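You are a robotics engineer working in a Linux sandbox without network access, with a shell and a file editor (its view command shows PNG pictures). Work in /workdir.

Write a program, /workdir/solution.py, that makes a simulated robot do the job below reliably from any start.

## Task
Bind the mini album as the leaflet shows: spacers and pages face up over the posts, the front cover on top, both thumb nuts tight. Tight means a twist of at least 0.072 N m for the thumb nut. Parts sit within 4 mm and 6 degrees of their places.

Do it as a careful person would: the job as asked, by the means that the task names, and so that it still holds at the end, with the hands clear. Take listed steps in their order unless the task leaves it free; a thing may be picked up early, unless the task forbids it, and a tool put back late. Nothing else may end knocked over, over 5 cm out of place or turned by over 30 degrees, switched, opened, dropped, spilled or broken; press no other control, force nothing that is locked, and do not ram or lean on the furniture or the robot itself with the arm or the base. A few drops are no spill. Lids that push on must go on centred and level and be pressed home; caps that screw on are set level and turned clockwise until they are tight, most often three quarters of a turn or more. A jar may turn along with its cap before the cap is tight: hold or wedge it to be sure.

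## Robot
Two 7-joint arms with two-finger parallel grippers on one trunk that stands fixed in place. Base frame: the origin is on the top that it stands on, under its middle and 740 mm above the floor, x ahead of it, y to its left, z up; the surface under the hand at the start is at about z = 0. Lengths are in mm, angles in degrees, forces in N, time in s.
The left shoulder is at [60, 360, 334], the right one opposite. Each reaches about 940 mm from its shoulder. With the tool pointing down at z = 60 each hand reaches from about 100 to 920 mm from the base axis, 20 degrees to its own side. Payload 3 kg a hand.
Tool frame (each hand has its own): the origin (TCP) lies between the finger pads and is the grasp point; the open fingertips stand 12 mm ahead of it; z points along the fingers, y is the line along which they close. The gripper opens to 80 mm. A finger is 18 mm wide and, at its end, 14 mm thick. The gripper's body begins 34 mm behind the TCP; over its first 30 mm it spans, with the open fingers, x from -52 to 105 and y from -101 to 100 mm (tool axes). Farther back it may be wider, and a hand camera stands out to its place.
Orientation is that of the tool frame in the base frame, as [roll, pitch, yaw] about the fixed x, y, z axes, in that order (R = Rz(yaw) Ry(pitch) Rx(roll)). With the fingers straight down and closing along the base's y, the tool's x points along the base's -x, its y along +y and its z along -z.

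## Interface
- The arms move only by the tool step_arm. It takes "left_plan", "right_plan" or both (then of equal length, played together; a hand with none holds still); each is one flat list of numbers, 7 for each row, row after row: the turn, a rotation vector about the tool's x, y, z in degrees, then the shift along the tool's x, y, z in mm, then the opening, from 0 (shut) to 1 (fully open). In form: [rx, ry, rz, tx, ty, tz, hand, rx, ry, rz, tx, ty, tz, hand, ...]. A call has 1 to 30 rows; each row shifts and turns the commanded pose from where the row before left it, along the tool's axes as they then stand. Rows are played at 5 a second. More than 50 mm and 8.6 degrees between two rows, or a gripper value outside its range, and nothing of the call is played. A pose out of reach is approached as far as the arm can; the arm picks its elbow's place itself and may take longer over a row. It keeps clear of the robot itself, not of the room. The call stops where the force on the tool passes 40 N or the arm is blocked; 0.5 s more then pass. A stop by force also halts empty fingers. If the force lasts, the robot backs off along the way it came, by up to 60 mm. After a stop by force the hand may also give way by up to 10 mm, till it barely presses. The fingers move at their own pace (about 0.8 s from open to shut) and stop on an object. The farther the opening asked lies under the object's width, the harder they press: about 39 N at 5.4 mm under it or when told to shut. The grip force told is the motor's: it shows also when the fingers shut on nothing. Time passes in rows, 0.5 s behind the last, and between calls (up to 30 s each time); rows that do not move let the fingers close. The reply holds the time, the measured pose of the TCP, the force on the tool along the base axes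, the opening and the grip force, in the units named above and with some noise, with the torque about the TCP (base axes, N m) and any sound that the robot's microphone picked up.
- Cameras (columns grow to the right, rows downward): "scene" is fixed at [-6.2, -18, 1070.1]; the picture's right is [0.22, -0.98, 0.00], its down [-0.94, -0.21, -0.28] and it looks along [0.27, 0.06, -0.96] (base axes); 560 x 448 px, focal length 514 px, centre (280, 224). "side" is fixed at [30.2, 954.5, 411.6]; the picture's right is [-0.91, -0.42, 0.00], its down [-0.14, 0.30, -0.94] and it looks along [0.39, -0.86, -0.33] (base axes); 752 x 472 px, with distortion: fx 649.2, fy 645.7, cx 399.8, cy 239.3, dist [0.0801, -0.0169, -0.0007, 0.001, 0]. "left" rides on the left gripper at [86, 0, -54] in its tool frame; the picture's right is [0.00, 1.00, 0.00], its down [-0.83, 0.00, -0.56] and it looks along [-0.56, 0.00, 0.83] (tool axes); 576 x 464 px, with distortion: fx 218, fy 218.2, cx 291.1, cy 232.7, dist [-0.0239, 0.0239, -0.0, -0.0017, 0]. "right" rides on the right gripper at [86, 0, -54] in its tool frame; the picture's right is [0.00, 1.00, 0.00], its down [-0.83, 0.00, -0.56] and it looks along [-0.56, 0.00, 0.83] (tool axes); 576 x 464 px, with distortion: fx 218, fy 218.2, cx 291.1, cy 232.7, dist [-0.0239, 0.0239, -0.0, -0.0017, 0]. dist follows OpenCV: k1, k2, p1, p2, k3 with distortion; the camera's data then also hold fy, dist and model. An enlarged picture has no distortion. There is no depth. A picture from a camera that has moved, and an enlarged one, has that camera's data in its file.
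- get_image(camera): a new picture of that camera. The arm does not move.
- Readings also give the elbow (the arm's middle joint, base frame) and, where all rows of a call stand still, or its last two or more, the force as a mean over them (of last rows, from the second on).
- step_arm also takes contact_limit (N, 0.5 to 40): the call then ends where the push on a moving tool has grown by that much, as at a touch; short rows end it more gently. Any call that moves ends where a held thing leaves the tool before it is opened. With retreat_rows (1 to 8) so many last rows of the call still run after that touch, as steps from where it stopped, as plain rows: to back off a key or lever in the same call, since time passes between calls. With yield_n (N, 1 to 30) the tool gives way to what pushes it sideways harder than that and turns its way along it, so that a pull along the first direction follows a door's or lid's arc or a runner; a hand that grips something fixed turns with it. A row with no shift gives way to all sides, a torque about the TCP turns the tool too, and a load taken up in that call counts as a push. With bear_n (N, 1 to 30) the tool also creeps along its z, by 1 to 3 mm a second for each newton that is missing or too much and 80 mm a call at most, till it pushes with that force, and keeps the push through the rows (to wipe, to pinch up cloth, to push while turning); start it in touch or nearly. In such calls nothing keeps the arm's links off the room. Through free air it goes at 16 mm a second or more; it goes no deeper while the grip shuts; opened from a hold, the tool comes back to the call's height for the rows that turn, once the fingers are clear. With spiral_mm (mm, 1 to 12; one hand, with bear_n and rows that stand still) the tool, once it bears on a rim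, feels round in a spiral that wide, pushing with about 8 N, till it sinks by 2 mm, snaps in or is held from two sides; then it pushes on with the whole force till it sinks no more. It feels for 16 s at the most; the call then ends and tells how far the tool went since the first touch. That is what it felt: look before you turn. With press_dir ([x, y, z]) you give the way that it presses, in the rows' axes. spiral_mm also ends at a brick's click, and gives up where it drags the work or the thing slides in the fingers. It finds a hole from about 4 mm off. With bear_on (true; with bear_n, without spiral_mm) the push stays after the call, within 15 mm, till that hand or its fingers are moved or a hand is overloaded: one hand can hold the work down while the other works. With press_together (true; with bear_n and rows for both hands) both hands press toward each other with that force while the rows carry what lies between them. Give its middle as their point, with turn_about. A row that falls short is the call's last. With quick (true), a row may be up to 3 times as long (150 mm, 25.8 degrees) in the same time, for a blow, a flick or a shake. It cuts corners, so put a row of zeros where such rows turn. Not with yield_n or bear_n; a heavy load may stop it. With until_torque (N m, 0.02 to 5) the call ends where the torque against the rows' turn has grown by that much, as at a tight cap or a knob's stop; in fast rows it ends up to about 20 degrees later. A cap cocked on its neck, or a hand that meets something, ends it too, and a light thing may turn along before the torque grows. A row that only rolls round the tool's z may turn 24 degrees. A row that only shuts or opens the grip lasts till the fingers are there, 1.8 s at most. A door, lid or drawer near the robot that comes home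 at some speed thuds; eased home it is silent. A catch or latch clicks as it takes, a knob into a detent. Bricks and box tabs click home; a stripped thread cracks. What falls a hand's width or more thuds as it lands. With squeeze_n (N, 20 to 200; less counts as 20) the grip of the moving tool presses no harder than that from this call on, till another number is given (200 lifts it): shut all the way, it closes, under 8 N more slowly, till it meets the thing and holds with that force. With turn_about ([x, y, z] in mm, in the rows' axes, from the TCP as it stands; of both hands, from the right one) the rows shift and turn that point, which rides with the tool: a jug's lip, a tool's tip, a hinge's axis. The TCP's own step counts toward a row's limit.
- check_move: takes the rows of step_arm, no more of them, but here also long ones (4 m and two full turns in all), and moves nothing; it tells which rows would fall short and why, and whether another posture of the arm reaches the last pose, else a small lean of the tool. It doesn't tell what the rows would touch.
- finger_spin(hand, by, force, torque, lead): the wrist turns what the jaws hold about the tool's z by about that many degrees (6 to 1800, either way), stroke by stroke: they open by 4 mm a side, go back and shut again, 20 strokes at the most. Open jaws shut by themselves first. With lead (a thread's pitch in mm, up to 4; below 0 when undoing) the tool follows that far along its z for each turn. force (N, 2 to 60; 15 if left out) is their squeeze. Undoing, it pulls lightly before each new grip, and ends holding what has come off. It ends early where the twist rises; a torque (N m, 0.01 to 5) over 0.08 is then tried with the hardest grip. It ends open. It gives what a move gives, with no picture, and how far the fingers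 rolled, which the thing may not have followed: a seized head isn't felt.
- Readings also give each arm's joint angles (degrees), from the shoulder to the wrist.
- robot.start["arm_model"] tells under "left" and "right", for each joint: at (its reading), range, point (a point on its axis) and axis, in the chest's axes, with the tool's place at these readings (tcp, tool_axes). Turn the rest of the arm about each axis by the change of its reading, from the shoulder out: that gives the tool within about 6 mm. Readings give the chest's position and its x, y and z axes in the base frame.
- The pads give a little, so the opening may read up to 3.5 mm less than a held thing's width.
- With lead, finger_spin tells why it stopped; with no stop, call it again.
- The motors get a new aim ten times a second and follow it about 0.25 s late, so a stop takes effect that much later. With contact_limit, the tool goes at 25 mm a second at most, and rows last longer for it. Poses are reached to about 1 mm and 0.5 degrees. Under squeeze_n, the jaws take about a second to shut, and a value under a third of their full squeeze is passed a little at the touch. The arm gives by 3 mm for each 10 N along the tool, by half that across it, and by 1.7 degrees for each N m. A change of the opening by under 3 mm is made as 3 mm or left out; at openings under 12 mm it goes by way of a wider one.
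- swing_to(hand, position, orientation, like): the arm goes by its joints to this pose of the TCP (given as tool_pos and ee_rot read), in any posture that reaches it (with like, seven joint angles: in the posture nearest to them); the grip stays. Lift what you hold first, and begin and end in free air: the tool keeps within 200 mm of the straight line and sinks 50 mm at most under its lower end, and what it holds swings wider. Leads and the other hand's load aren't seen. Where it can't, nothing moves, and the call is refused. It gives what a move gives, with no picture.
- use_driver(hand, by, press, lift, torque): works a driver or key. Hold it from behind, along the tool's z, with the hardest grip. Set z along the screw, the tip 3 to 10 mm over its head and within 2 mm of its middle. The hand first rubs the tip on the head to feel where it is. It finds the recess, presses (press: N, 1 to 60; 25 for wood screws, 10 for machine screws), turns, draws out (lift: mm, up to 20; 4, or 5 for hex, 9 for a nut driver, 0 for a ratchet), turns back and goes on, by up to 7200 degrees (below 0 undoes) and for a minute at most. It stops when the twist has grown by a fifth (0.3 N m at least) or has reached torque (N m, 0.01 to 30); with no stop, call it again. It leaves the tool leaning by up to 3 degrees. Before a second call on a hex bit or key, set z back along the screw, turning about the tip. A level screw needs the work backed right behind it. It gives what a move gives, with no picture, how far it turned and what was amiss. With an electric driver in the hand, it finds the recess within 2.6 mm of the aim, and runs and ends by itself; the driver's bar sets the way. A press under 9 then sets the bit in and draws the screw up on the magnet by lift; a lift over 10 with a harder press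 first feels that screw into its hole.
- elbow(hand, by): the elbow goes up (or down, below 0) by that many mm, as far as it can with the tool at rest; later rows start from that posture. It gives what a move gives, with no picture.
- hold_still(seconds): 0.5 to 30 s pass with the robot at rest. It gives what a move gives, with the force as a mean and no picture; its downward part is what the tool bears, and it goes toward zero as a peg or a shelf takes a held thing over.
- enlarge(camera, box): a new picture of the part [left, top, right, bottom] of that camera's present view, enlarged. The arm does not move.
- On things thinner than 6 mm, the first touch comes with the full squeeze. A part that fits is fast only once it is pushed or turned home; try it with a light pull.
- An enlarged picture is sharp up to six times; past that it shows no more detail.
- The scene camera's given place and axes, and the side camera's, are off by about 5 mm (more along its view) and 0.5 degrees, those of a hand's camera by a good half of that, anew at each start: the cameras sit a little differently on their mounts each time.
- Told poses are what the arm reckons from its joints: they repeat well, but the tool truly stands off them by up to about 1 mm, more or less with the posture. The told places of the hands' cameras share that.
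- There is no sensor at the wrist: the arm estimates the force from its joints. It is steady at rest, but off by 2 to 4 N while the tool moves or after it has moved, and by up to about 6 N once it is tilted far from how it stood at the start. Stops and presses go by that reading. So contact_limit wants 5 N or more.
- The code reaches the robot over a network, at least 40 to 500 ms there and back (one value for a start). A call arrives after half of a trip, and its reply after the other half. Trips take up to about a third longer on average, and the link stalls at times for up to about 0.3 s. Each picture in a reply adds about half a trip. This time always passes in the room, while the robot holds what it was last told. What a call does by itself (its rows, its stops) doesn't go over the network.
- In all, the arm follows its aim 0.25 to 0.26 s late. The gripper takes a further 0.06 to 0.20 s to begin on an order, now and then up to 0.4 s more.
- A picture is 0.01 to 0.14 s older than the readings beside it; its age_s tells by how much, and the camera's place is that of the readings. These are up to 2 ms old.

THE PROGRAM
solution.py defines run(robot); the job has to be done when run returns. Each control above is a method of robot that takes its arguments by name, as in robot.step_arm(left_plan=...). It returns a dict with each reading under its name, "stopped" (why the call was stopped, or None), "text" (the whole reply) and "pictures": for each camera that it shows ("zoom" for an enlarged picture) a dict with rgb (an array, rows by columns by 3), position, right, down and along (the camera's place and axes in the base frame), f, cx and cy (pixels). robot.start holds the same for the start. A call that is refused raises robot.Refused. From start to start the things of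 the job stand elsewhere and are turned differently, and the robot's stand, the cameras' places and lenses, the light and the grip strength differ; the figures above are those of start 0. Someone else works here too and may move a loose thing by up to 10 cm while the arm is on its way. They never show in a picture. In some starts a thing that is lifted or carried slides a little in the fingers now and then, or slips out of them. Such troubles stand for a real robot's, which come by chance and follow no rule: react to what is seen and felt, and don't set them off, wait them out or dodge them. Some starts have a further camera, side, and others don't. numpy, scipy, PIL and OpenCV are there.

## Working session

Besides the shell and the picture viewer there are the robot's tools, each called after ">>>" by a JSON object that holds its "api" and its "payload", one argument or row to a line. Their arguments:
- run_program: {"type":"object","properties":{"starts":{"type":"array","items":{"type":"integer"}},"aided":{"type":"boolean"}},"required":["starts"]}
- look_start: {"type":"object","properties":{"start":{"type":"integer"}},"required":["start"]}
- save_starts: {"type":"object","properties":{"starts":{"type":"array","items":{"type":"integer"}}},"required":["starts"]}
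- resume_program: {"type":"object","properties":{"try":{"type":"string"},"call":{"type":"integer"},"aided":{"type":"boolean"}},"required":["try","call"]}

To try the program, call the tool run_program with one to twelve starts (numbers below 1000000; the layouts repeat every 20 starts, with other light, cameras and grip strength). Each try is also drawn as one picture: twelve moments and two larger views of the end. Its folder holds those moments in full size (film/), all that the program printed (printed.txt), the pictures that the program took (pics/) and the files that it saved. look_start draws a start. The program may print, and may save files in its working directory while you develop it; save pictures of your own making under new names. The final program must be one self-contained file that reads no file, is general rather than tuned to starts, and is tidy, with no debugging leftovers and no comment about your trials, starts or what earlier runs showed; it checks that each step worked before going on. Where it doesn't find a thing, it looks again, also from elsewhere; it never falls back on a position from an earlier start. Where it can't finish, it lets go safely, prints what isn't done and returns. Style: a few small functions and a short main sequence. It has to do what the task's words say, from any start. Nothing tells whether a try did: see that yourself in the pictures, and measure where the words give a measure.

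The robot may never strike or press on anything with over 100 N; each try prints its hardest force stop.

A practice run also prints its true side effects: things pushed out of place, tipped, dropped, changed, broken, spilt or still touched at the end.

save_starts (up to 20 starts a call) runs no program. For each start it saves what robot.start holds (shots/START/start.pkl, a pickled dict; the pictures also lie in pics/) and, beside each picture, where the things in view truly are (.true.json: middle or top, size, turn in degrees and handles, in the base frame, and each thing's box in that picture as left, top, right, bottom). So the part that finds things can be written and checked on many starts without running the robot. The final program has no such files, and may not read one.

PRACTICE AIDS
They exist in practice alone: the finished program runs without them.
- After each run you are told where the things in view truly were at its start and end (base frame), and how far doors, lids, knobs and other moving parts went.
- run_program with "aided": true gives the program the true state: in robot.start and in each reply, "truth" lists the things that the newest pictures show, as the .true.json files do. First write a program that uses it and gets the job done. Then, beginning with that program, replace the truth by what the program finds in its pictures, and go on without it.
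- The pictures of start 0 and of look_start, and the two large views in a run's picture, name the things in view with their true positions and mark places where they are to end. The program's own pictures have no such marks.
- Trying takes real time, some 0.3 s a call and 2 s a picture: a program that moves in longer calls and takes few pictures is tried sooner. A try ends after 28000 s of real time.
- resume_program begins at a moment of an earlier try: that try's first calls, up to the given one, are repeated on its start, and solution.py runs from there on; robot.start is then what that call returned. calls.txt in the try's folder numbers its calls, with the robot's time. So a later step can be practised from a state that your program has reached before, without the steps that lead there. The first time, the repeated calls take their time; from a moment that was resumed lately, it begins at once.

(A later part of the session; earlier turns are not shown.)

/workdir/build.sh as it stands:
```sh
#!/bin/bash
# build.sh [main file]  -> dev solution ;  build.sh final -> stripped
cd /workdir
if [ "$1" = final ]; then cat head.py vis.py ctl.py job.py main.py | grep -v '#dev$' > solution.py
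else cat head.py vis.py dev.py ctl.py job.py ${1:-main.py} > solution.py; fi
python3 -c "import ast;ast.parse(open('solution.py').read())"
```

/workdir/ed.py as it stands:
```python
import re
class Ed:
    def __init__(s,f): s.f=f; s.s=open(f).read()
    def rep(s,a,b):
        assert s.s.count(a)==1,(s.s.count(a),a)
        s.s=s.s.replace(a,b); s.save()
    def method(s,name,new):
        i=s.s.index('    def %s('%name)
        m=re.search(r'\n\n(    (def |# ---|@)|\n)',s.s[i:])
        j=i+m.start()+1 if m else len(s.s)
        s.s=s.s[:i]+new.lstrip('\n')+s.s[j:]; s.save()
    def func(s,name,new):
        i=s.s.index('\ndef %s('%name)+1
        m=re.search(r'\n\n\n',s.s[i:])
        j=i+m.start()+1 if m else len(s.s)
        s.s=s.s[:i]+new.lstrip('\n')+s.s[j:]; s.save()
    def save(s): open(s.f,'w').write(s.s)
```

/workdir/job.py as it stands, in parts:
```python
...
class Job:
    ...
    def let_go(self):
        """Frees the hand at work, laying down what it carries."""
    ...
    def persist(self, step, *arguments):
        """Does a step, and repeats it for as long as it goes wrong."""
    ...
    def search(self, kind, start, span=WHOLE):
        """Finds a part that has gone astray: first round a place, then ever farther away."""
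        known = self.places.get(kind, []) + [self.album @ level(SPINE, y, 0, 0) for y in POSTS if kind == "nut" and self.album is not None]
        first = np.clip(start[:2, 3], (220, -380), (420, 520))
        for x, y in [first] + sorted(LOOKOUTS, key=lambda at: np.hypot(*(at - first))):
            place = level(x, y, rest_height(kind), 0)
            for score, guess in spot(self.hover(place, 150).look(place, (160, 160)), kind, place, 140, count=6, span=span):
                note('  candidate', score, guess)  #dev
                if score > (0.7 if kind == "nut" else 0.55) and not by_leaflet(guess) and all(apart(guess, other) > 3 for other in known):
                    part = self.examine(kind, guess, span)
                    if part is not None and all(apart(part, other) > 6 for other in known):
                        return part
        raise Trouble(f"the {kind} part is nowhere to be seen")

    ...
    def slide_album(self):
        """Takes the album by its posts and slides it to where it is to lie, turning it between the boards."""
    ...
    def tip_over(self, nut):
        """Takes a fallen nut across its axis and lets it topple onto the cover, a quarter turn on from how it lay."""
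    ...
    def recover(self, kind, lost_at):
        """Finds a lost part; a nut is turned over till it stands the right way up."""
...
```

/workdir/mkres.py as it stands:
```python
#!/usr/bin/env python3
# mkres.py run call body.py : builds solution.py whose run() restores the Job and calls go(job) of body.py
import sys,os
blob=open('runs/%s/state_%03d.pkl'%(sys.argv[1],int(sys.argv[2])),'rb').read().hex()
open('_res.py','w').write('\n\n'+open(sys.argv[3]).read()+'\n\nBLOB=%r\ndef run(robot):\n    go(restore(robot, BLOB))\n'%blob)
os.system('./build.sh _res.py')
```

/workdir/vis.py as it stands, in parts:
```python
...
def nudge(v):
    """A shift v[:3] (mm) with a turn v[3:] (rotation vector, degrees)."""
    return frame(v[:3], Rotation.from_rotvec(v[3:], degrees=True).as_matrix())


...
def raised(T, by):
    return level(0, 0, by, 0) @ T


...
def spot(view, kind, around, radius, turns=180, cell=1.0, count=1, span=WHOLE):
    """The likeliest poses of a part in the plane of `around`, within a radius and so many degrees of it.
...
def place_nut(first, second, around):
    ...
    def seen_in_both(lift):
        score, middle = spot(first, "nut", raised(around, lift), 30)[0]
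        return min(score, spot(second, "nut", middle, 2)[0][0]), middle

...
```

```bash
cd /workdir && cat runs/037_start3/log.txt | cut -c1-200 | grep -v "step_arm\|elbow" | head -40
```

```text
#310 check_move R  every row is in reach
#312 enlarge R 
   locate front None colour 0.93 agree 0.95 [333.2 -62.0 29.4 y3.7 t0.0]
  posts 0.89 [0.2 0.5 0.0 y-0.2 t0.0] album [333.4 -61.7 0.4 y3.4 t0.0]
   locate nut 0 colour 0.65 agree 0.14 [267.7 -39.6 45.4 y3.4 t0.0] grain 0.02
#315 check_move R  every row is in reach
#317 enlarge R 
  candidate 0.93 [443.6 -326.8 18.0 y0.0 t0.0]
#319 enlarge R 
#321 enlarge R 
   blob 0.89 [447.6 -325.8 9.0 y0.0 t0.0] 0.01 100.08
   locate nut None colour 0.94 agree 1.00 [442.0 -326.3 20.6 y-0.0 t0.0] grain 0.01
   locate nut None colour 0.88 agree 0.96 [441.9 -327.8 20.9 y-0.0 t0.0] grain 0.01
  candidate 0.93 [370.6 -314.8 18.0 y0.0 t0.0]
#324 enlarge R 
#326 enlarge R 
   blob 0.90 [372.6 -313.8 6.0 y0.0 t0.0] 0.03 52.84
   locate nut None colour 0.89 agree 1.00 [370.8 -314.2 14.3 y-0.0 t0.0] grain 0.03
   locate nut None colour 0.93 agree 0.94 [371.1 -311.0 10.6 y0.0 t0.0] grain 0.01
  found [370.4 -314.3 19.1 y0.0 t0.0]
#327 check_move R  every row is in reach
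  grip Grip(hand='right', x=0, y=0, heading=180, pitch=35, width=15, play=18, depth=11)
#330 enlarge R 
   locate nut None colour 0.97 agree 0.99 [370.3 -314.3 19.1 y-0.0 t0.0] grain 0.05
#337 enlarge R 
   locate front None colour 0.76 agree 0.94 [333.2 -62.2 29.0 y3.6 t0.0]
  posts 0.91 [0.3 0.5 0.0 y0.1 t0.0] album [333.4 -61.7 0.0 y3.7 t0.0]
  gauge 0.39
#342 enlarge R 
   locate nut None colour 0.94 agree 0.80 [282.8 -45.7 64.3 y3.5 t0.0] grain 0.16
  in hand change [0.1 -0.2 -0.0 y0.0 t0.0]
  approach miss [0.36, -0.01, -0.5]
  approach miss [-0.04, 0.29, -0.3]
  underside 34.30 nut
  underside 34.30 nut
#348 enlarge R 
   locate front None colour 0.72 agree 0.83 [333.0 -62.4 30.0 y3.8 t0.0]
  posts 0.76 [-2.3 2.2 0.0 y0.1 t0.0] album [330.6 -60.3 1.0 y4.0 t0.0]
   locate nut None colour 0.93 agree 0.83 [283.7 -45.5 46.0 y3.8 t0.0] grain 0.05
  seated [0.9 0.1 -0.0 y0.0 t0.0]
```

```bash
cd /workdir && cat > b10.py <<'EOF'
def go(job):
    job.kind='nut'; job.rests=job.places['nut'][:1]; job.missed=Counter()
    global ATTEMPTS
    ATTEMPTS=5
    try:
        job.slide_album()
        nut=job.places['nut'].pop(0)
        try:
            job.tip_over(nut@nudge([0,0,0,0,90,0]))
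        except Trouble as t:
            print(t); job.let_go()
            nut=job.recover('nut',nut)
            job.tip_over(nut@nudge([0,0,0,0,90,0]))
        job.persist(job.bring,'nut',2); job.nuts+=1
    except Trouble as t: print(t)
EOF
python3 mkres.py 032_start3 304 b10.py
```

```text
(no output)
```

>>> {"api": "resume_program", "payload": {
  "try": "032_start3",
  "call": 304
}}

```text
start 3: the program ran to its end; ended at 968 s after 120 calls; force stops 0; side effects: none; picture: runs/038_start3/film.png
truly, at the start (base frame, mm): album back cover middle [351.0, 61.0, 18.0], turned 68.0 degrees; spacer strip middle [263.0, -129.0, 16.0], turned -87.0 degrees; pink album page middle [324.0, 267.0, 17.0], turned -79.0 degrees; spacer strip middle [266.0, -179.0, 16.0], turned -87.0 degrees; yellow album page middle [366.0, -188.0, 17.0], turned -87.0 degrees; spacer strip middle [268.0, -229.0, 16.0], turned -87.0 degrees; green album page middle [408.0, 359.0, 17.0], turned -79.0 degrees; spacer strip middle [270.0, -279.0, 16.0], turned -87.0 degrees; blue album page middle [217.0, 292.0, 17.0], turned -79.0 degrees; spacer strip middle [272.0, -329.0, 16.0], turned -87.0 degrees; album front cover middle [467.0, -200.0, 16.0], turned -87.0 degrees; thumb nut middle [372.0, -314.0, 12.0], turned 93.0 degrees; thumb nut middle [444.0, -326.0, 12.0], turned 1.0 degrees; mini album leaflet middle [642.0, 41.0, 133.0], turned -89.0 degrees; mini album parts board middle [368.0, -234.0, 7.0], turned -87.0 degrees; mini album parts board middle [315.0, 315.0, 7.0], turned -79.0 degrees
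truly, at the end (base frame, mm): album back cover middle [337.0, -58.0, 18.0], turned 5.0 degrees; spacer strip middle [288.0, -63.0, 4.0], turned 5.0 degrees; pink album page middle [341.0, -58.0, 8.0], turned 5.0 degrees; spacer strip middle [288.0, -63.0, 9.0], turned 5.0 degrees; yellow album page middle [341.0, -59.0, 13.0], turned 5.0 degrees; spacer strip middle [288.0, -63.0, 14.0], turned 5.0 degrees; green album page middle [341.0, -58.0, 18.0], turned 5.0 degrees; spacer strip middle [288.0, -63.0, 19.0], turned 5.0 degrees; blue album page middle [341.0, -58.0, 23.0], turned 5.0 degrees; spacer strip middle [288.0, -63.0, 24.0], turned 4.0 degrees; album front cover middle [337.0, -59.0, 27.0], turned 4.0 degrees; thumb nut middle [286.0, -43.0, 39.0], turned 0.0 degrees; thumb nut middle [444.0, -326.0, 12.0], turned 1.0 degrees; mini album parts board middle [368.0, -234.0, 7.0], turned -87.0 degrees; mini album leaflet middle [642.0, 41.0, 133.0], turned -89.0 degrees; mini album parts board middle [315.0, 315.0, 7.0], turned -79.0 degrees
```

```bash
cd /workdir && cat runs/038_start3/log.txt | cut -c1-140 | grep -v "step_arm\|elbow\|enlarge\|check_move" | head -70
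```

```text
#307 swing_to L  [529.3, 499.8, 349.0] [-1.6, 0.3, 0.2] 70.10 0.00 -0.08 [-26, -11, 9, 128, 2, 63, 2]
   locate front None colour 0.96 agree 0.93 [337.1 57.5 28.7 y-89.3 t0.0]
  posts 0.89 [-0.0 0.4 0.0 y0.2 t0.0] album [337.6 57.5 -0.3 y-89.1 t0.0]
   locate front None colour 0.93 agree 0.95 [334.4 -61.2 29.4 y4.0 t0.0]
  posts 0.98 [-0.1 0.2 -0.0 y0.3 t0.0] album [334.3 -60.8 0.4 y4.3 t0.0]
   locate nut 0 colour -0.62 agree 0.00 None
  candidate 0.72 [364.1 -61.1 18.0 y0.0 t0.0]
   blob 0.82 [366.1 -63.1 48.0 y0.0 t0.0] 0.56 137.37
   locate nut 0 colour -0.82 agree 0.00 None
   locate nut 0 colour -0.84 agree 0.00 None
  found [366.1 -63.1 48.0 y137.4 t90.0]
  candidate 0.79 [362.1 -67.0 18.0 y0.0 t0.0]
   blob 0.77 [364.1 -66.0 45.0 y0.0 t0.0] 0.27 48.49
   locate nut 0 colour 0.79 agree 0.77 [364.8 -66.8 50.7 y-0.0 t0.0] grain 0.27
   locate nut 0 colour 0.77 agree 0.69 [364.6 -69.0 49.2 y0.0 t0.0] grain 0.35
  found [364.1 -66.0 45.0 y48.5 t90.0]
  candidate 0.74 [397.2 -46.9 18.0 y0.0 t0.0]
   blob 0.72 [370.2 -59.9 30.0 y0.0 t0.0] 0.43 133.57
   locate nut 0 colour 0.79 agree 0.65 [369.3 -59.6 39.1 y-0.0 t0.0] grain 0.44
   locate nut 0 colour -0.84 agree 0.00 None
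  found [370.2 -59.9 30.0 y133.6 t90.0]
  candidate 0.79 [361.1 -65.5 18.0 y0.0 t0.0]
   blob 0.79 [364.1 -64.5 45.0 y0.0 t0.0] 0.14 49.17
   locate nut 0 colour 0.79 agree 0.78 [364.8 -64.9 48.8 y0.0 t0.0] grain 0.18
   locate nut None colour 0.81 agree 0.83 [364.2 -65.2 43.2 y0.0 t0.0] grain 0.02
  found [365.1 -64.9 42.6 y0.0 t0.0]
  grip Grip(hand='right', x=0, y=0, heading=180, pitch=35, width=15, play=18, depth=11)
   locate nut 0 colour 0.82 agree 0.73 [364.2 -64.5 42.6 y-0.0 t0.0] grain 0.07
   locate front None colour 0.76 agree 0.94 [335.5 -59.3 29.0 y4.8 t0.0]
  posts 0.94 [0.1 -0.3 0.0 y0.4 t0.0] album [335.6 -59.2 0.0 y5.2 t0.0]
  gauge -1.25
   locate nut 0 colour 0.95 agree 0.72 [284.4 -45.2 64.0 y5.1 t0.1] grain 0.11
  in hand change [-0.2 -0.7 0.0 y-0.0 t0.0]
  approach miss [0.27, 0.46, -0.51]
  approach miss [-0.53, -0.24, 0.09]
  approach miss [-0.53, -0.14, -0.11]
  approach miss [-0.43, -0.04, 0.49]
  underside 34.31 nut
  underside 34.31 nut
   locate front None colour 0.72 agree 0.83 [336.3 -58.9 30.0 y4.4 t0.0]
  posts 0.63 [-2.4 1.8 0.0 y1.2 t0.0] album [333.7 -56.2 1.0 y5.6 t0.0]
   locate nut None colour 0.90 agree 0.89 [286.3 -43.2 45.9 y4.4 t0.0] grain 0.03
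  seated [0.4 -0.5 -0.0 y0.0 t0.0]
```

```bash
cd /workdir && python3 - <<'EOF'
from ed import Ed
e=Ed('job.py')
e.rep('if score > (0.7 if kind == "nut" else 0.55) and','if score > (0.65 if kind == "nut" else 0.55) and')
e=Ed('vis.py')
e.rep('score, middle = spot(first, "nut", raised(around, lift), 30)[0]','score, middle = spot(first, "nut", raised(around, lift), 35)[0]')
EOF
./build.sh
```

```text
(no output)
```

>>> {"api": "run_program", "payload": {
  "starts": [0,2,9,4,6,7]
}}

```text
start 0: the program ran to its end; ended at 1189 s after 413 calls; force stops 0; side effects: none; picture: runs/039_start0/film.png
truly, at the start (base frame, mm): album back cover middle [359.0, 105.0, 18.0], turned 173.0 degrees; spacer strip middle [221.0, -115.0, 16.0], turned -80.0 degrees; pink album page middle [365.0, 336.0, 17.0], turned -85.0 degrees; spacer strip middle [230.0, -164.0, 16.0], turned -80.0 degrees; yellow album page middle [331.0, -160.0, 17.0], turned -80.0 degrees; spacer strip middle [239.0, -213.0, 16.0], turned -80.0 degrees; green album page middle [457.0, 420.0, 17.0], turned -85.0 degrees; spacer strip middle [247.0, -262.0, 16.0], turned -80.0 degrees; blue album page middle [261.0, 372.0, 17.0], turned -85.0 degrees; spacer strip middle [256.0, -312.0, 16.0], turned -80.0 degrees; album front cover middle [432.0, -159.0, 16.0], turned -80.0 degrees; thumb nut middle [353.0, -284.0, 12.0], turned 100.0 degrees; thumb nut middle [412.0, -274.0, 12.0], turned 100.0 degrees; mini album leaflet middle [650.0, 108.0, 133.0], turned -90.0 degrees; mini album parts board middle [339.0, -206.0, 7.0], turned -80.0 degrees; mini album parts board middle [360.0, 385.0, 7.0], turned -85.0 degrees
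truly, at the end (base frame, mm): album back cover middle [338.0, -32.0, 18.0], turned 8.0 degrees; spacer strip middle [289.0, -38.0, 4.0], turned 8.0 degrees; pink album page middle [342.0, -31.0, 8.0], turned 8.0 degrees; spacer strip middle [290.0, -38.0, 9.0], turned 9.0 degrees; yellow album page middle [342.0, -30.0, 13.0], turned 9.0 degrees; spacer strip middle [290.0, -38.0, 14.0], turned 8.0 degrees; green album page middle [342.0, -32.0, 18.0], turned 8.0 degrees; spacer strip middle [290.0, -38.0, 19.0], turned 8.0 degrees; blue album page middle [342.0, -31.0, 23.0], turned 8.0 degrees; spacer strip middle [290.0, -39.0, 24.0], turned 8.0 degrees; album front cover middle [338.0, -31.0, 27.0], turned 9.0 degrees; thumb nut middle [293.0, -58.0, 34.0], turned 74.0 degrees; thumb nut middle [287.0, -18.0, 34.0], turned 76.0 degrees; mini album parts board middle [360.0, 385.0, 7.0], turned -85.0 degrees; mini album parts board middle [339.0, -206.0, 7.0], turned -80.0 degrees
Trying again: the left hand was stopped: stopped in row 5 (left hand): the held thing left the tool; the commanded pose is now the measured one.
The album is bound.

start 2: the program ran to its end; ended at 1150 s after 426 calls; force stops 0; side effects: none; picture: runs/039_start2/film.png
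truly, at the start (base frame, mm): album back cover middle [392.0, 136.0, 18.0], turned 49.0 degrees; spacer strip middle [229.0, -73.0, 16.0], turned -92.0 degrees; pink album page middle [369.0, 345.0, 17.0], turned -88.0 degrees; spacer strip middle [227.0, -123.0, 16.0], turned -92.0 degrees; yellow album page middle [327.0, -141.0, 17.0], turned -92.0 degrees; spacer strip middle [225.0, -173.0, 16.0], turned -92.0 degrees; green album page middle [466.0, 424.0, 17.0], turned -88.0 degrees; spacer strip middle [223.0, -223.0, 16.0], turned -92.0 degrees; blue album page middle [267.0, 386.0, 17.0], turned -88.0 degrees; spacer strip middle [221.0, -273.0, 16.0], turned -92.0 degrees; album front cover middle [426.0, -161.0, 16.0], turned -92.0 degrees; thumb nut middle [321.0, -267.0, 12.0], turned 88.0 degrees; thumb nut middle [398.0, -264.0, 12.0], turned 101.0 degrees; mini album leaflet middle [643.0, 96.0, 133.0], turned -91.0 degrees; mini album parts board middle [367.0, 394.0, 7.0], turned -88.0 degrees; mini album parts board middle [325.0, -187.0, 7.0], turned -92.0 degrees
truly, at the end (base frame, mm): album back cover middle [334.0, -18.0, 18.0], turned 1.0 degrees; spacer strip middle [284.0, -19.0, 4.0], turned 1.0 degrees; pink album page middle [337.0, -18.0, 8.0], turned 1.0 degrees; spacer strip middle [284.0, -19.0, 9.0], turned 1.0 degrees; yellow album page middle [337.0, -19.0, 13.0], turned 1.0 degrees; spacer strip middle [285.0, -19.0, 14.0], turned 2.0 degrees; green album page middle [338.0, -17.0, 18.0], turned 2.0 degrees; spacer strip middle [285.0, -19.0, 19.0], turned 2.0 degrees; blue album page middle [337.0, -18.0, 23.0], turned 2.0 degrees; spacer strip middle [284.0, -20.0, 24.0], turned 0.0 degrees; album front cover middle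 [333.0, -18.0, 27.0], turned 1.0 degrees; thumb nut middle [285.0, -39.0, 34.0], turned 37.0 degrees; thumb nut middle [284.0, 1.0, 34.0], turned 77.0 degrees; mini album parts board middle [367.0, 394.0, 7.0], turned -88.0 degrees
Trying again: the left hand was stopped: stopped in row 5 (left hand): the held thing left the tool; the commanded pose is now the measured one.
Trying again: the left hand was stopped: stopped in row 5 (left hand): the held thing left the tool; the commanded pose is now the measured one.
Trying again: the nut part is not where it was.
The album is bound.

start 9: the program ran to its end; ended at 1325 s after 466 calls; force stops 0; side effects: none; picture: runs/039_start9/film.png
truly, at the start (base frame, mm): album back cover middle [388.0, 68.0, 18.0], turned 44.0 degrees; spacer strip middle [230.0, -82.0, 16.0], turned -93.0 degrees; pink album page middle [311.0, 297.0, 17.0], turned -91.0 degrees; spacer strip middle [227.0, -132.0, 16.0], turned -93.0 degrees; yellow album page middle [326.0, -152.0, 17.0], turned -93.0 degrees; spacer strip middle [224.0, -182.0, 16.0], turned -93.0 degrees; green album page middle [412.0, 371.0, 17.0], turned -91.0 degrees; spacer strip middle [221.0, -232.0, 16.0], turned -93.0 degrees; blue album page middle [212.0, 344.0, 17.0], turned -91.0 degrees; spacer strip middle [218.0, -282.0, 16.0], turned -93.0 degrees; album front cover middle [425.0, -173.0, 16.0], turned -93.0 degrees; thumb nut middle [319.0, -277.0, 12.0], turned 87.0 degrees; thumb nut middle [379.0, -281.0, 12.0], turned 87.0 degrees; mini album leaflet middle [643.0, 27.0, 133.0], turned -88.0 degrees; mini album parts board middle [323.0, -198.0, 7.0], turned -93.0 degrees
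truly, at the end (base frame, mm): album back cover middle [336.0, -26.0, 18.0], turned -2.0 degrees; spacer strip middle [287.0, -25.0, 4.0], turned -1.0 degrees; pink album page middle [340.0, -25.0, 8.0], turned -1.0 degrees; spacer strip middle [287.0, -24.0, 9.0], turned -1.0 degrees; yellow album page middle [340.0, -26.0, 13.0], turned -1.0 degrees; spacer strip middle [287.0, -25.0, 14.0], turned -1.0 degrees; green album page middle [340.0, -27.0, 18.0], turned -2.0 degrees; spacer strip middle [287.0, -24.0, 19.0], turned -2.0 degrees; blue album page middle [340.0, -27.0, 23.0], turned -2.0 degrees; spacer strip middle [287.0, -25.0, 24.0], turned -2.0 degrees; album front cover middle [336.0, -27.0, 27.0], turned -2.0 degrees; thumb nut middle [288.0, -5.0, 34.0], turned 62.0 degrees; thumb nut middle [286.0, -45.0, 34.0], turned 65.0 degrees; mini album parts board middle [312.0, 346.0, 7.0], turned -91.0 degrees
Trying again: the left hand was stopped: stopped in row 5 (left hand): the held thing left the tool; the commanded pose is now the measured one.
Trying again: the left hand was stopped: stopped in row 5 (left hand): the held thing left the tool; the commanded pose is now the measured one.
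Trying again: the left hand was stopped: stopped in row 6 (left hand): the held thing left the tool; the commanded pose is now the measured one.
The album is bound.

start 4: the program ran to its end; ended at 1092 s after 373 calls; force stops 0; side effects: none; picture: runs/039_start4/film.png
truly, at the start (base frame, mm): album back cover middle [368.0, 102.0, 18.0], turned 54.0 degrees; spacer strip middle [246.0, -92.0, 16.0], turned -98.0 degrees; pink album page middle [363.0, 330.0, 17.0], turned -85.0 degrees; spacer strip middle [239.0, -142.0, 16.0], turned -98.0 degrees; yellow album page middle [336.0, -169.0, 17.0], turned -98.0 degrees; spacer strip middle [232.0, -191.0, 16.0], turned -98.0 degrees; green album page middle [456.0, 414.0, 17.0], turned -85.0 degrees; spacer strip middle [225.0, -241.0, 16.0], turned -98.0 degrees; blue album page middle [260.0, 366.0, 17.0], turned -85.0 degrees; spacer strip middle [218.0, -290.0, 16.0], turned -98.0 degrees; album front cover middle [433.0, -199.0, 16.0], turned -98.0 degrees; thumb nut middle [319.0, -294.0, 12.0], turned 82.0 degrees; thumb nut middle [379.0, -282.0, 12.0], turned -147.0 degrees; mini album leaflet middle [638.0, 100.0, 133.0], turned -90.0 degrees; mini album parts board middle [330.0, -215.0, 7.0], turned -98.0 degrees; mini album parts board middle [359.0, 379.0, 7.0], turned -85.0 degrees
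truly, at the end (base frame, mm): album back cover middle [334.0, -49.0, 18.0], turned -4.0 degrees; spacer strip middle [286.0, -45.0, 4.0], turned -4.0 degrees; pink album page middle [338.0, -48.0, 8.0], turned -4.0 degrees; spacer strip middle [285.0, -45.0, 9.0], turned -4.0 degrees; yellow album page middle [338.0, -49.0, 13.0], turned -4.0 degrees; spacer strip middle [285.0, -45.0, 14.0], turned -4.0 degrees; green album page middle [338.0, -50.0, 18.0], turned -4.0 degrees; spacer strip middle [285.0, -46.0, 19.0], turned -4.0 degrees; blue album page middle [338.0, -49.0, 23.0], turned -4.0 degrees; spacer strip middle [285.0, -46.0, 24.0], turned -4.0 degrees; album front cover middle [334.0, -50.0, 27.0], turned -4.0 degrees; thumb nut middle [284.0, -65.0, 34.0], turned 62.0 degrees; thumb nut middle [287.0, -25.0, 34.0], turned -167.0 degrees; mini album parts board middle [359.0, 379.0, 7.0], turned -85.0 degrees; mini album parts board middle [329.0, -222.0, 7.0], turned -97.0 degrees
The album is bound.

start 6: the program ran to its end; ended at 1107 s after 540 calls; force stops 0; side effects: none; picture: runs/039_start6/film.png
truly, at the start (base frame, mm): album back cover middle [293.0, 118.0, 18.0], turned 3.0 degrees; spacer strip middle [218.0, -45.0, 16.0], turned -100.0 degrees; pink album page middle [312.0, 429.0, 17.0], turned -87.0 degrees; spacer strip middle [210.0, -95.0, 16.0], turned -100.0 degrees; yellow album page middle [306.0, -126.0, 17.0], turned -100.0 degrees; spacer strip middle [201.0, -144.0, 16.0], turned -100.0 degrees; green album page middle [409.0, 508.0, 17.0], turned -87.0 degrees; spacer strip middle [193.0, -193.0, 16.0], turned -100.0 degrees; blue album page middle [210.0, 469.0, 17.0], turned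 -87.0 degrees; spacer strip middle [184.0, -243.0, 16.0], turned -100.0 degrees; album front cover middle [402.0, -158.0, 16.0], turned -100.0 degrees; thumb nut middle [304.0, -256.0, 12.0], turned 66.0 degrees; thumb nut middle [344.0, -260.0, 12.0], turned 80.0 degrees; mini album leaflet middle [585.0, 210.0, 133.0], turned -89.0 degrees; mini album parts board middle [298.0, -171.0, 7.0], turned -100.0 degrees; mini album parts board middle [310.0, 478.0, 7.0], turned -87.0 degrees
truly, at the end (base frame, mm): album back cover middle [335.0, 170.0, 18.0], turned -90.0 degrees; spacer strip middle [335.0, 219.0, 5.0], turned -91.0 degrees; pink album page middle [314.0, 430.0, 17.0], turned -89.0 degrees; spacer strip middle [210.0, -95.0, 16.0], turned -100.0 degrees; yellow album page middle [306.0, -126.0, 17.0], turned -100.0 degrees; spacer strip middle [201.0, -144.0, 16.0], turned -100.0 degrees; green album page middle [409.0, 508.0, 17.0], turned -87.0 degrees; spacer strip middle [193.0, -193.0, 16.0], turned -100.0 degrees; blue album page middle [210.0, 469.0, 17.0], turned -87.0 degrees; spacer strip middle [184.0, -243.0, 16.0], turned -100.0 degrees; album front cover middle [402.0, -158.0, 16.0], turned -100.0 degrees; thumb nut middle [304.0, -256.0, 12.0], turned 66.0 degrees; thumb nut middle [344.0, -260.0, 12.0], turned 80.0 degrees; mini album leaflet middle [585.0, 210.0, 133.0], turned -89.0 degrees; mini album parts board middle [310.0, 478.0, 7.0], turned -87.0 degrees
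Trying again: the left hand was stopped: stopped in row 6 (left hand): the held thing left the tool; the commanded pose is now the measured one.
Trying again: the album is not where it was.
Trying again: the album is not where it was.
Trying again: the album is not where it was.
Trying again: the album is not where it was.
Trying again: the album is not where it was.
Trying again: the album is not where it was.
Trying again: the album is not where it was.
Not done: the album is not where it was. Not on the posts: pink, spacer, yellow, spacer, green, spacer, blue, spacer, front, nut, nut. The nuts are not both tight.

start 7: the program ran to its end; ended at 1084 s after 398 calls; force stops 0; side effects: none; picture: runs/039_start7/film.png
truly, at the start (base frame, mm): album back cover middle [345.0, 187.0, 18.0], turned -154.0 degrees; spacer strip middle [218.0, -28.0, 16.0], turned -92.0 degrees; pink album page middle [350.0, 413.0, 17.0], turned -97.0 degrees; spacer strip middle [216.0, -78.0, 16.0], turned -92.0 degrees; yellow album page middle [316.0, -96.0, 17.0], turned -92.0 degrees; spacer strip middle [214.0, -128.0, 16.0], turned -92.0 degrees; green album page middle [459.0, 475.0, 17.0], turned -97.0 degrees; spacer strip middle [212.0, -178.0, 16.0], turned -92.0 degrees; blue album page middle [257.0, 470.0, 17.0], turned -97.0 degrees; spacer strip middle [210.0, -228.0, 16.0], turned -92.0 degrees; album front cover middle [415.0, -116.0, 16.0], turned -92.0 degrees; thumb nut middle [311.0, -222.0, 12.0], turned 88.0 degrees; thumb nut middle [376.0, -215.0, 12.0], turned 27.0 degrees; mini album leaflet middle [593.0, 76.0, 133.0], turned -90.0 degrees; mini album parts board middle [356.0, 461.0, 7.0], turned -97.0 degrees; mini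 album parts board middle [314.0, -142.0, 7.0], turned -92.0 degrees
truly, at the end (base frame, mm): album back cover middle [333.0, 27.0, 18.0], turned -3.0 degrees; spacer strip middle [285.0, 29.0, 4.0], turned -3.0 degrees; pink album page middle [338.0, 26.0, 8.0], turned -3.0 degrees; spacer strip middle [285.0, 28.0, 9.0], turned -3.0 degrees; yellow album page middle [338.0, 27.0, 13.0], turned -3.0 degrees; spacer strip middle [285.0, 29.0, 14.0], turned -3.0 degrees; green album page middle [337.0, 26.0, 18.0], turned -3.0 degrees; spacer strip middle [285.0, 28.0, 19.0], turned -3.0 degrees; blue album page middle [337.0, 25.0, 23.0], turned -3.0 degrees; spacer strip middle [285.0, 29.0, 24.0], turned -3.0 degrees; album front cover middle [333.0, 26.0, 27.0], turned -3.0 degrees; thumb nut middle [283.0, 9.0, 34.0], turned 68.0 degrees; thumb nut middle [285.0, 49.0, 34.0], turned 8.0 degrees; mini album parts board middle [356.0, 461.0, 7.0], turned -97.0 degrees
Trying again: the left hand was stopped: stopped in row 5 (left hand): the held thing left the tool; the commanded pose is now the measured one.
The album is bound.
```

```bash
cd /workdir && grep -n "=====\|!!!!!" runs/039_start6/log.txt; sed -n '/===== pink/,$p' runs/039_start6/log.txt | cut -c1-170 | head -120
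```

```text
45:===== spacer call 27
96:===== pink call 61
138:!!!!! the left hand was stopped: stopped in row 6 (left hand): the held thing left the tool; the commanded pose is now the measured one
199:!!!!! the album is not where it was
264:!!!!! the album is not where it was
328:!!!!! the album is not where it was
391:!!!!! the album is not where it was
456:!!!!! the album is not where it was
522:!!!!! the album is not where it was
587:!!!!! the album is not where it was
===== pink call 61
#62 check_move R  right hand would fall short: row 13, 14, 15, 16 (row 13: the arm is stretched; short by 14.0 mm and 15.0 degrees; no clear posture reaches the last pose
#63 check_move R  right hand would fall short: row 12, 13, 14, 15, 16 (row 12: the arm is stretched; short by 6.0 mm and 4.0 degrees; no clear posture reaches the last po
#64 check_move R  right hand would fall short: row 14, 15, 16 (row 14: the arm is stretched; short by 15.0 mm and 18.0 degrees; no clear posture reaches the last pose fro
#65 check_move R  right hand would fall short: row 15 (row 15: the arm is stretched; short by 54.0 mm and 0.0 degrees; no clear posture reaches the last pose from here; i
#66 step_arm R  [336.4, 218.9, 99.7] [1.0, -0.4, -0.9] 30.40 0.00 -0.10 [40, 46, 21, 89, 15, 67, 50]
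#67 step_arm R  [520.4, -468.0, 301.1] [-0.7, -0.7, -0.6] 30.40 0.10 0.01 [-1, -11, -12, 136, -3, 55, -12]
#68 swing_to R  [520.5, -468.0, 300.9] [-0.1, -1.0, -1.0] 30.40 0.20 0.08 [-16, -11, 3, 136, 1, 55, -14]
#69 check_move L  every row is in reach
  grip Grip(hand='left', x=-30, y=0, heading=0, pitch=35, width=58, play=18, depth=np.float64(7.0))
#70 step_arm L  [313.0, 464.5, 75.6] [-1.5, 0.4, 0.4] 76.20 0.00 0.16 [-32, 3, -2, 163, 44, 44, 17]
#71 step_arm L  [312.3, 464.4, 69.9] [-2.2, -1.5, 1.1] 76.20 0.00 0.18 [-32, 4, -2, 163, 46, 43, 16]
#72 enlarge L 
   locate pink None colour 0.98 agree 0.94 [313.1 433.8 16.6 y-86.9 t0.0]
#73 step_arm L {'contact_limit': 7} [311.4, 463.7, 24.7] [-1.1, -1.2, -0.1] 76.20 0.00 0.40 [-36, 15, 3, 160, 53, 38, 8]
#74 step_arm L {'squeeze_n': 25} [311.4, 463.7, 24.8] [-1.1, -1.1, -0.1] 57.30 23.20 0.41 [-36, 15, 3, 160, 53, 38, 8]
#75 step_arm L  [311.4, 464.0, 64.2] [-2.4, -0.6, -1.1] 57.30 22.80 0.08 [-35, 5, 1, 163, 47, 42, 15]
#76 enlarge L 
   locate pink None colour 0.97 agree 0.96 [313.4 433.7 56.7 y-87.2 t0.1]
  in hand change [0.5 0.4 0.8 y-0.3 t0.0]
#77 check_move L  every row is in reach
#78 step_arm L  [311.4, 463.8, 74.5] [-1.0, -0.6, -0.5] 57.30 21.90 0.28 [-35, 3, 1, 163, 45, 44, 17]
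#79 step_arm L  [312.2, 464.7, 74.6] [-2.2, -1.2, 0.4] 57.30 22.60 0.33 [-35, 3, 1, 163, 45, 44, 17]
#80 step_arm L  [312.1, 464.7, 47.9] [-1.6, -1.0, -0.3] 57.30 22.90 0.16 [-35, 10, 1, 161, 49, 40, 12]
#81 step_arm L {'contact_limit': 7} [312.3, 465.0, 24.5] [-0.5, -0.4, 1.1] 57.30 22.20 0.01 [-35, 15, 2, 159, 52, 38, 8] stopped in row 8 (left hand): the force on the to
#82 step_arm L {'squeeze_n': 25} [312.2, 464.9, 24.5] [-0.6, -0.7, 0.3] 70.40 0.20 0.01 [-35, 15, 2, 159, 53, 38, 8]
#83 step_arm L  [312.0, 465.2, 68.8] [-0.8, -0.3, 0.1] 70.40 0.00 -0.05 [-34, 4, 0, 163, 45, 43, 16]
#84 step_arm L  [312.6, 465.0, 100.1] [-1.6, -0.6, -0.2] 70.40 0.10 0.07 [-35, -3, -1, 164, 41, 48, 21]
#85 step_arm L  [529.9, 500.2, 350.4] [0.1, -0.4, 0.2] 70.40 0.00 0.03 [-25, -11, 8, 128, 2, 62, 2]
#86 check_move R  right hand would fall short: row 12, 13, 14 (row 12: the arm is stretched; short by 50.0 mm and 13.0 degrees; no clear posture reaches the last pose fro
#87 check_move R  right hand would fall short: row 12, 13, 14 (row 12: the arm is stretched; short by 65.0 mm and 17.0 degrees; no clear posture reaches the last pose fro
#88 check_move R  right hand would fall short: row 12, 13, 14 (row 12: the arm is stretched; short by 22.0 mm and 6.0 degrees; no clear posture reaches the last pose from
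#89 check_move R  right hand would fall short: row 13 (row 13: the arm is stretched; short by 18.0 mm and 0.0 degrees; another posture of the arm reaches the last pose)
#90 check_move L  every row is in reach
  grip Grip(hand='left', x=-30, y=0, heading=0, pitch=35, width=58, play=18, depth=np.float64(7.0))
#91 step_arm L  [312.3, 464.5, 75.1] [-0.8, 0.3, 0.5] 76.20 0.10 0.05 [-32, 3, -2, 163, 44, 44, 17]
#92 step_arm L  [312.6, 465.0, 69.3] [-1.5, -0.3, 0.4] 76.20 0.10 0.13 [-32, 4, -2, 162, 45, 43, 16]
#93 enlarge L 
   locate pink None colour 0.98 agree 0.95 [314.0 434.8 16.6 y-88.1 t0.0]
#94 step_arm L {'contact_limit': 7} [312.7, 465.1, 25.2] [-1.8, -1.2, -0.1] 76.20 0.10 0.33 [-35, 15, 2, 159, 52, 38, 9]
#95 step_arm L {'squeeze_n': 25} [312.7, 465.1, 25.1] [-1.6, -1.1, 0.1] 57.30 22.30 0.32 [-35, 15, 2, 159, 52, 38, 9]
#96 step_arm L  [312.7, 465.0, 65.6] [-1.1, -0.5, -0.3] 41.30 0.70 0.20 [-35, 5, 1, 162, 46, 43, 15] stopped in row 6 (left hand): the held thing left the tool; the comma
!!!!! the left hand was stopped: stopped in row 6 (left hand): the held thing left the tool; the commanded pose is now the measured one
#97 step_arm L  [312.4, 464.9, 89.2] [-0.6, -1.2, -0.5] 0.00 22.40 0.13 [-35, 0, 0, 164, 42, 46, 20]
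#98 step_arm L  [312.6, 464.7, 99.3] [-1.9, 0.0, 0.3] 0.00 22.70 0.20 [-35, -3, 0, 164, 40, 48, 21]
#99 step_arm L  [529.8, 499.7, 350.3] [-1.1, -0.4, -0.5] 0.00 22.40 0.11 [-25, -11, 8, 128, 2, 63, 2]
#100 step_arm R  [378.7, 169.9, 99.3] [0.6, -1.0, -1.1] 80.00 0.10 -0.03 [27, 46, 30, 93, 6, 67, 50]
#101 step_arm R  [379.5, 169.7, 74.4] [0.0, -0.2, 0.5] 80.00 0.00 0.15 [28, 49, 29, 92, 5, 65, 49]
#102 enlarge R 
   locate pink 0 colour -0.21 agree 0.00 None
#103 step_arm R  [378.9, 170.0, 99.4] [0.2, -0.1, -0.1] 80.00 0.10 -0.20 [27, 46, 30, 93, 6, 67, 50]
#104 step_arm R  [519.7, -470.5, 300.4] [-1.1, -1.5, -1.4] 80.00 0.00 0.04 [-14, -11, 1, 136, 0, 55, -14]
#105 step_arm L  [396.6, 464.9, 140.9] [-0.7, 0.5, 0.7] 80.00 0.10 0.05 [-22, 6, 8, 142, -9, 66, -7]
#106 enlarge L 
  candidate 0.98 [313.7 439.0 16.0 y-88.0 t0.0]
#107 step_arm L  [361.1, 439.0, 100.3] [0.8, 0.5, 1.4] 80.00 0.10 -0.01 [-21, 7, 9, 149, -9, 58, -4]
#108 step_arm L  [360.9, 438.9, 86.8] [-0.9, 0.4, 1.2] 80.00 0.10 0.13 [-21, 9, 9, 149, -10, 56, -4]
#109 enlarge L 
   locate pink None colour 1.00 agree 0.95 [313.6 437.2 16.2 y-87.8 t0.0]
  found [313.6 437.2 16.2 y-87.8 t0.0]
#110 step_arm L  [360.8, 439.0, 100.3] [0.7, 0.7, 0.2] 80.00 0.00 0.09 [-21, 7, 9, 149, -9, 58, -4]
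#111 step_arm L  [529.7, 499.9, 350.7] [0.5, 0.3, 0.5] 80.00 0.10 -0.04 [-23, -11, 6, 128, 1, 63, 2]
#112 check_move R  right hand would fall short: row 12, 13, 14 (row 12: the arm is stretched; short by 52.0 mm and 14.0 degrees; no clear posture reaches the last pose fr
#113 check_move R  right hand would fall short: row 12, 13, 14 (row 12: the arm is stretched; short by 67.0 mm and 18.0 degrees; no clear posture reaches the last pose fr
#114 check_move R  right hand would fall short: row 12, 13, 14 (row 12: the arm is stretched; short by 24.0 mm and 7.0 degrees; no clear posture reaches the last pose fro
#115 check_move R  right hand would fall short: row 13 (row 13: the arm is stretched; short by 45.0 mm and 0.0 degrees; no clear posture reaches the last pose from here; 
#116 check_move L  every row is in reach
  grip Grip(hand='left', x=-30, y=0, heading=0, pitch=35, width=58, play=18, depth=np.float64(7.0))
#117 step_arm L  [312.2, 467.0, 75.6] [-1.7, -0.7, -0.7] 75.80 0.10 0.09 [-34, 3, 0, 163, 44, 44, 17]
#118 step_arm L  [312.4, 467.3, 69.8] [-1.1, -1.7, 0.3] 75.80 0.00 0.19 [-34, 4, 0, 162, 45, 43, 16]
#119 enlarge L 
   locate pink None colour 0.99 agree 0.95 [314.0 437.6 16.3 y-87.8 t0.0]
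#120 step_arm L {'contact_limit': 7} [312.1, 467.1, 24.1] [-1.1, -0.3, -0.3] 75.80 0.10 0.38 [-34, 15, 1, 159, 52, 38, 8]
#121 step_arm L {'squeeze_n': 25} [312.1, 467.1, 24.1] [-0.8, 0.3, 0.3] 57.30 22.80 0.35 [-34, 15, 1, 159, 53, 38, 8]
#122 step_arm L  [312.2, 466.6, 63.7] [-2.0, -0.7, -1.1] 57.30 22.30 0.06 [-34, 6, 0, 162, 46, 42, 15]
#123 enlarge L 
   locate pink None colour 0.97 agree 0.96 [313.9 437.0 56.4 y-87.9 t0.0]
  in hand change [0.0 0.5 0.6 y-0.1 t0.0]
#124 check_move L  every row is in reach
#125 step_arm L  [311.1, 467.7, 74.3] [-1.0, -1.0, -0.5] 57.30 22.70 0.14 [-34, 3, -1, 163, 44, 44, 17]
#126 step_arm L  [311.2, 464.3, 74.4] [-1.0, 0.1, -0.5] 57.30 22.40 0.11 [-34, 3, -1, 163, 45, 44, 17]
#127 step_arm L  [311.6, 464.1, 47.6] [-1.3, -0.8, -0.6] 57.30 22.90 0.07 [-33, 9, 0, 161, 49, 40, 12]
#128 step_arm L {'contact_limit': 7} [311.1, 464.3, 24.0] [-1.5, -0.5, 0.7] 57.30 22.40 0.18 [-34, 15, 1, 160, 53, 38, 8] stopped in row 8 (left hand): the force on the t
#129 step_arm L {'squeeze_n': 25} [311.1, 464.2, 24.0] [-1.7, -0.6, 0.1] 70.40 0.10 0.17 [-34, 15, 1, 160, 53, 38, 8]
#130 step_arm L  [311.0, 464.4, 68.5] [-0.4, 0.2, -0.9] 70.40 0.00 0.12 [-33, 4, -1, 163, 46, 43, 16]
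#131 step_arm L  [310.8, 464.1, 99.6] [-0.8, -0.8, -0.5] 70.40 0.00 0.23 [-33, -3, -2, 164, 41, 47, 21]
#132 step_arm L  [529.5, 500.2, 349.4] [-0.5, -0.9, 0.0] 70.40 0.00 0.01 [-24, -11, 7, 128, 2, 63, 2]
#133 check_move R  right hand would fall short: row 12, 13, 14 (row 12: the arm is stretched; short by 50.0 mm and 13.0 degrees; no clear posture reaches the last pose fr
#134 check_move R  right hand would fall short: row 12, 13, 14 (row 12: the arm is stretched; short by 66.0 mm and 18.0 degrees; no clear posture reaches the last pose fr
#135 check_move R  right hand would fall short: row 12, 13, 14 (row 12: the arm is stretched; short by 23.0 mm and 6.0 degrees; no clear posture reaches the last pose fro
#136 check_move R  right hand would fall short: row 13 (row 13: the arm is stretched; short by 36.0 mm and 0.0 degrees; another posture of the arm reaches the last pose)
#137 check_move L  every row is in reach
  grip Grip(hand='left', x=-30, y=0, heading=0, pitch=35, width=58, play=18, depth=np.float64(7.0))
#138 step_arm L  [311.9, 464.3, 75.2] [-0.9, -1.1, -0.7] 76.20 0.00 0.22 [-31, 3, -3, 163, 44, 44, 17]
#139 step_arm L  [312.2, 464.6, 69.2] [-1.0, -0.5, -0.6] 76.20 0.10 0.29 [-31, 4, -3, 163, 46, 43, 16]
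#140 enlarge L 
   locate pink None colour 0.96 agree 0.94 [312.8 434.5 16.5 y-87.9 t0.0]
#141 step_arm L {'contact_limit': 7} [310.6, 464.3, 25.1] [-1.8, -0.9, -0.4] 76.20 0.10 0.14 [-34, 15, 1, 160, 52, 38, 8]
#142 step_arm L {'squeeze_n': 25} [310.6, 464.2, 25.1] [-1.8, -0.9, -0.5] 57.30 22.50 0.13 [-34, 15, 1, 160, 52, 38, 8]
#143 step_arm L  [311.1, 464.6, 65.0] [-1.4, -0.3, -0.9] 57.30 22.40 0.17 [-34, 5, -1, 162, 46, 43, 15]
#144 step_arm L  [334.4, 268.9, 72.4] [-2.2, -0.5, -0.8] 57.30 22.40 0.05 [-12, 1, 20, 167, 81, 35, 21]
#145 enlarge L 
   locate back 0 colour -0.10 agree 0.00 None
!!!!! the album is not where it was
#146 check_move L  every row is in reach
#147 step_arm L  [334.6, 268.9, 76.1] [-1.8, -0.2, -0.4] 57.30 22.30 0.08 [-12, 0, 20, 168, 80, 35, 22]
#148 step_arm L  [311.0, 464.2, 75.8] [-1.3, -0.7, -0.7] 57.30 22.60 0.02 [-32, 3, -2, 163, 44, 44, 18]
#149 step_arm L  [311.1, 464.3, 50.6] [-0.8, -0.2, 0.4] 57.30 23.10 0.17 [-32, 9, -1, 161, 48, 41, 13]
#150 step_arm L {'contact_limit': 7} [311.3, 464.3, 25.1] [-1.5, -0.7, 0.8] 57.30 22.60 0.15 [-32, 15, 0, 159, 52, 39, 9]
#151 step_arm L {'squeeze_n': 25} [311.2, 464.3, 25.1] [-1.6, -0.8, 0.9] 70.10 0.20 0.14 [-32, 15, 0, 159, 52, 39, 9]
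#152 step_arm L  [311.3, 464.4, 70.0] [-0.8, -0.1, -0.6] 70.10 0.20 0.03 [-32, 4, -2, 162, 44, 44, 17]
#153 step_arm L  [311.2, 464.5, 89.9] [-1.5, -0.7, -0.9] 70.10 0.00 0.20 [-32, 0, -3, 164, 41, 46, 20]
#154 step_arm L  [311.7, 464.8, 101.0] [-0.9, -1.4, -0.1] 70.10 0.00 0.04 [-32, -3, -3, 164, 40, 48, 22]
#155 step_arm L  [530.3, 500.6, 350.0] [-0.3, -0.3, 0.7] 70.10 0.00 0.04 [-22, -10, 6, 128, 1, 63, 2]
#156 step_arm R  [419.3, 170.6, 127.4] [-0.4, -0.4, -0.6] 80.00 0.00 -0.02 [28, 47, 27, 84, 7, 75, 48]
#157 enlarge R 
  candidate 0.97 [335.1 170.1 3.0 y-88.0 t0.0]
#158 step_arm R  [383.1, 170.7, 100.6] [-0.1, -0.3, -0.2] 80.00 0.00 0.03 [28, 46, 29, 92, 7, 68, 49]
#159 step_arm R  [383.0, 170.4, 74.1] [-0.3, -1.7, 0.8] 80.00 0.10 -0.14 [29, 49, 28, 91, 6, 66, 49]
#160 enlarge R 
```

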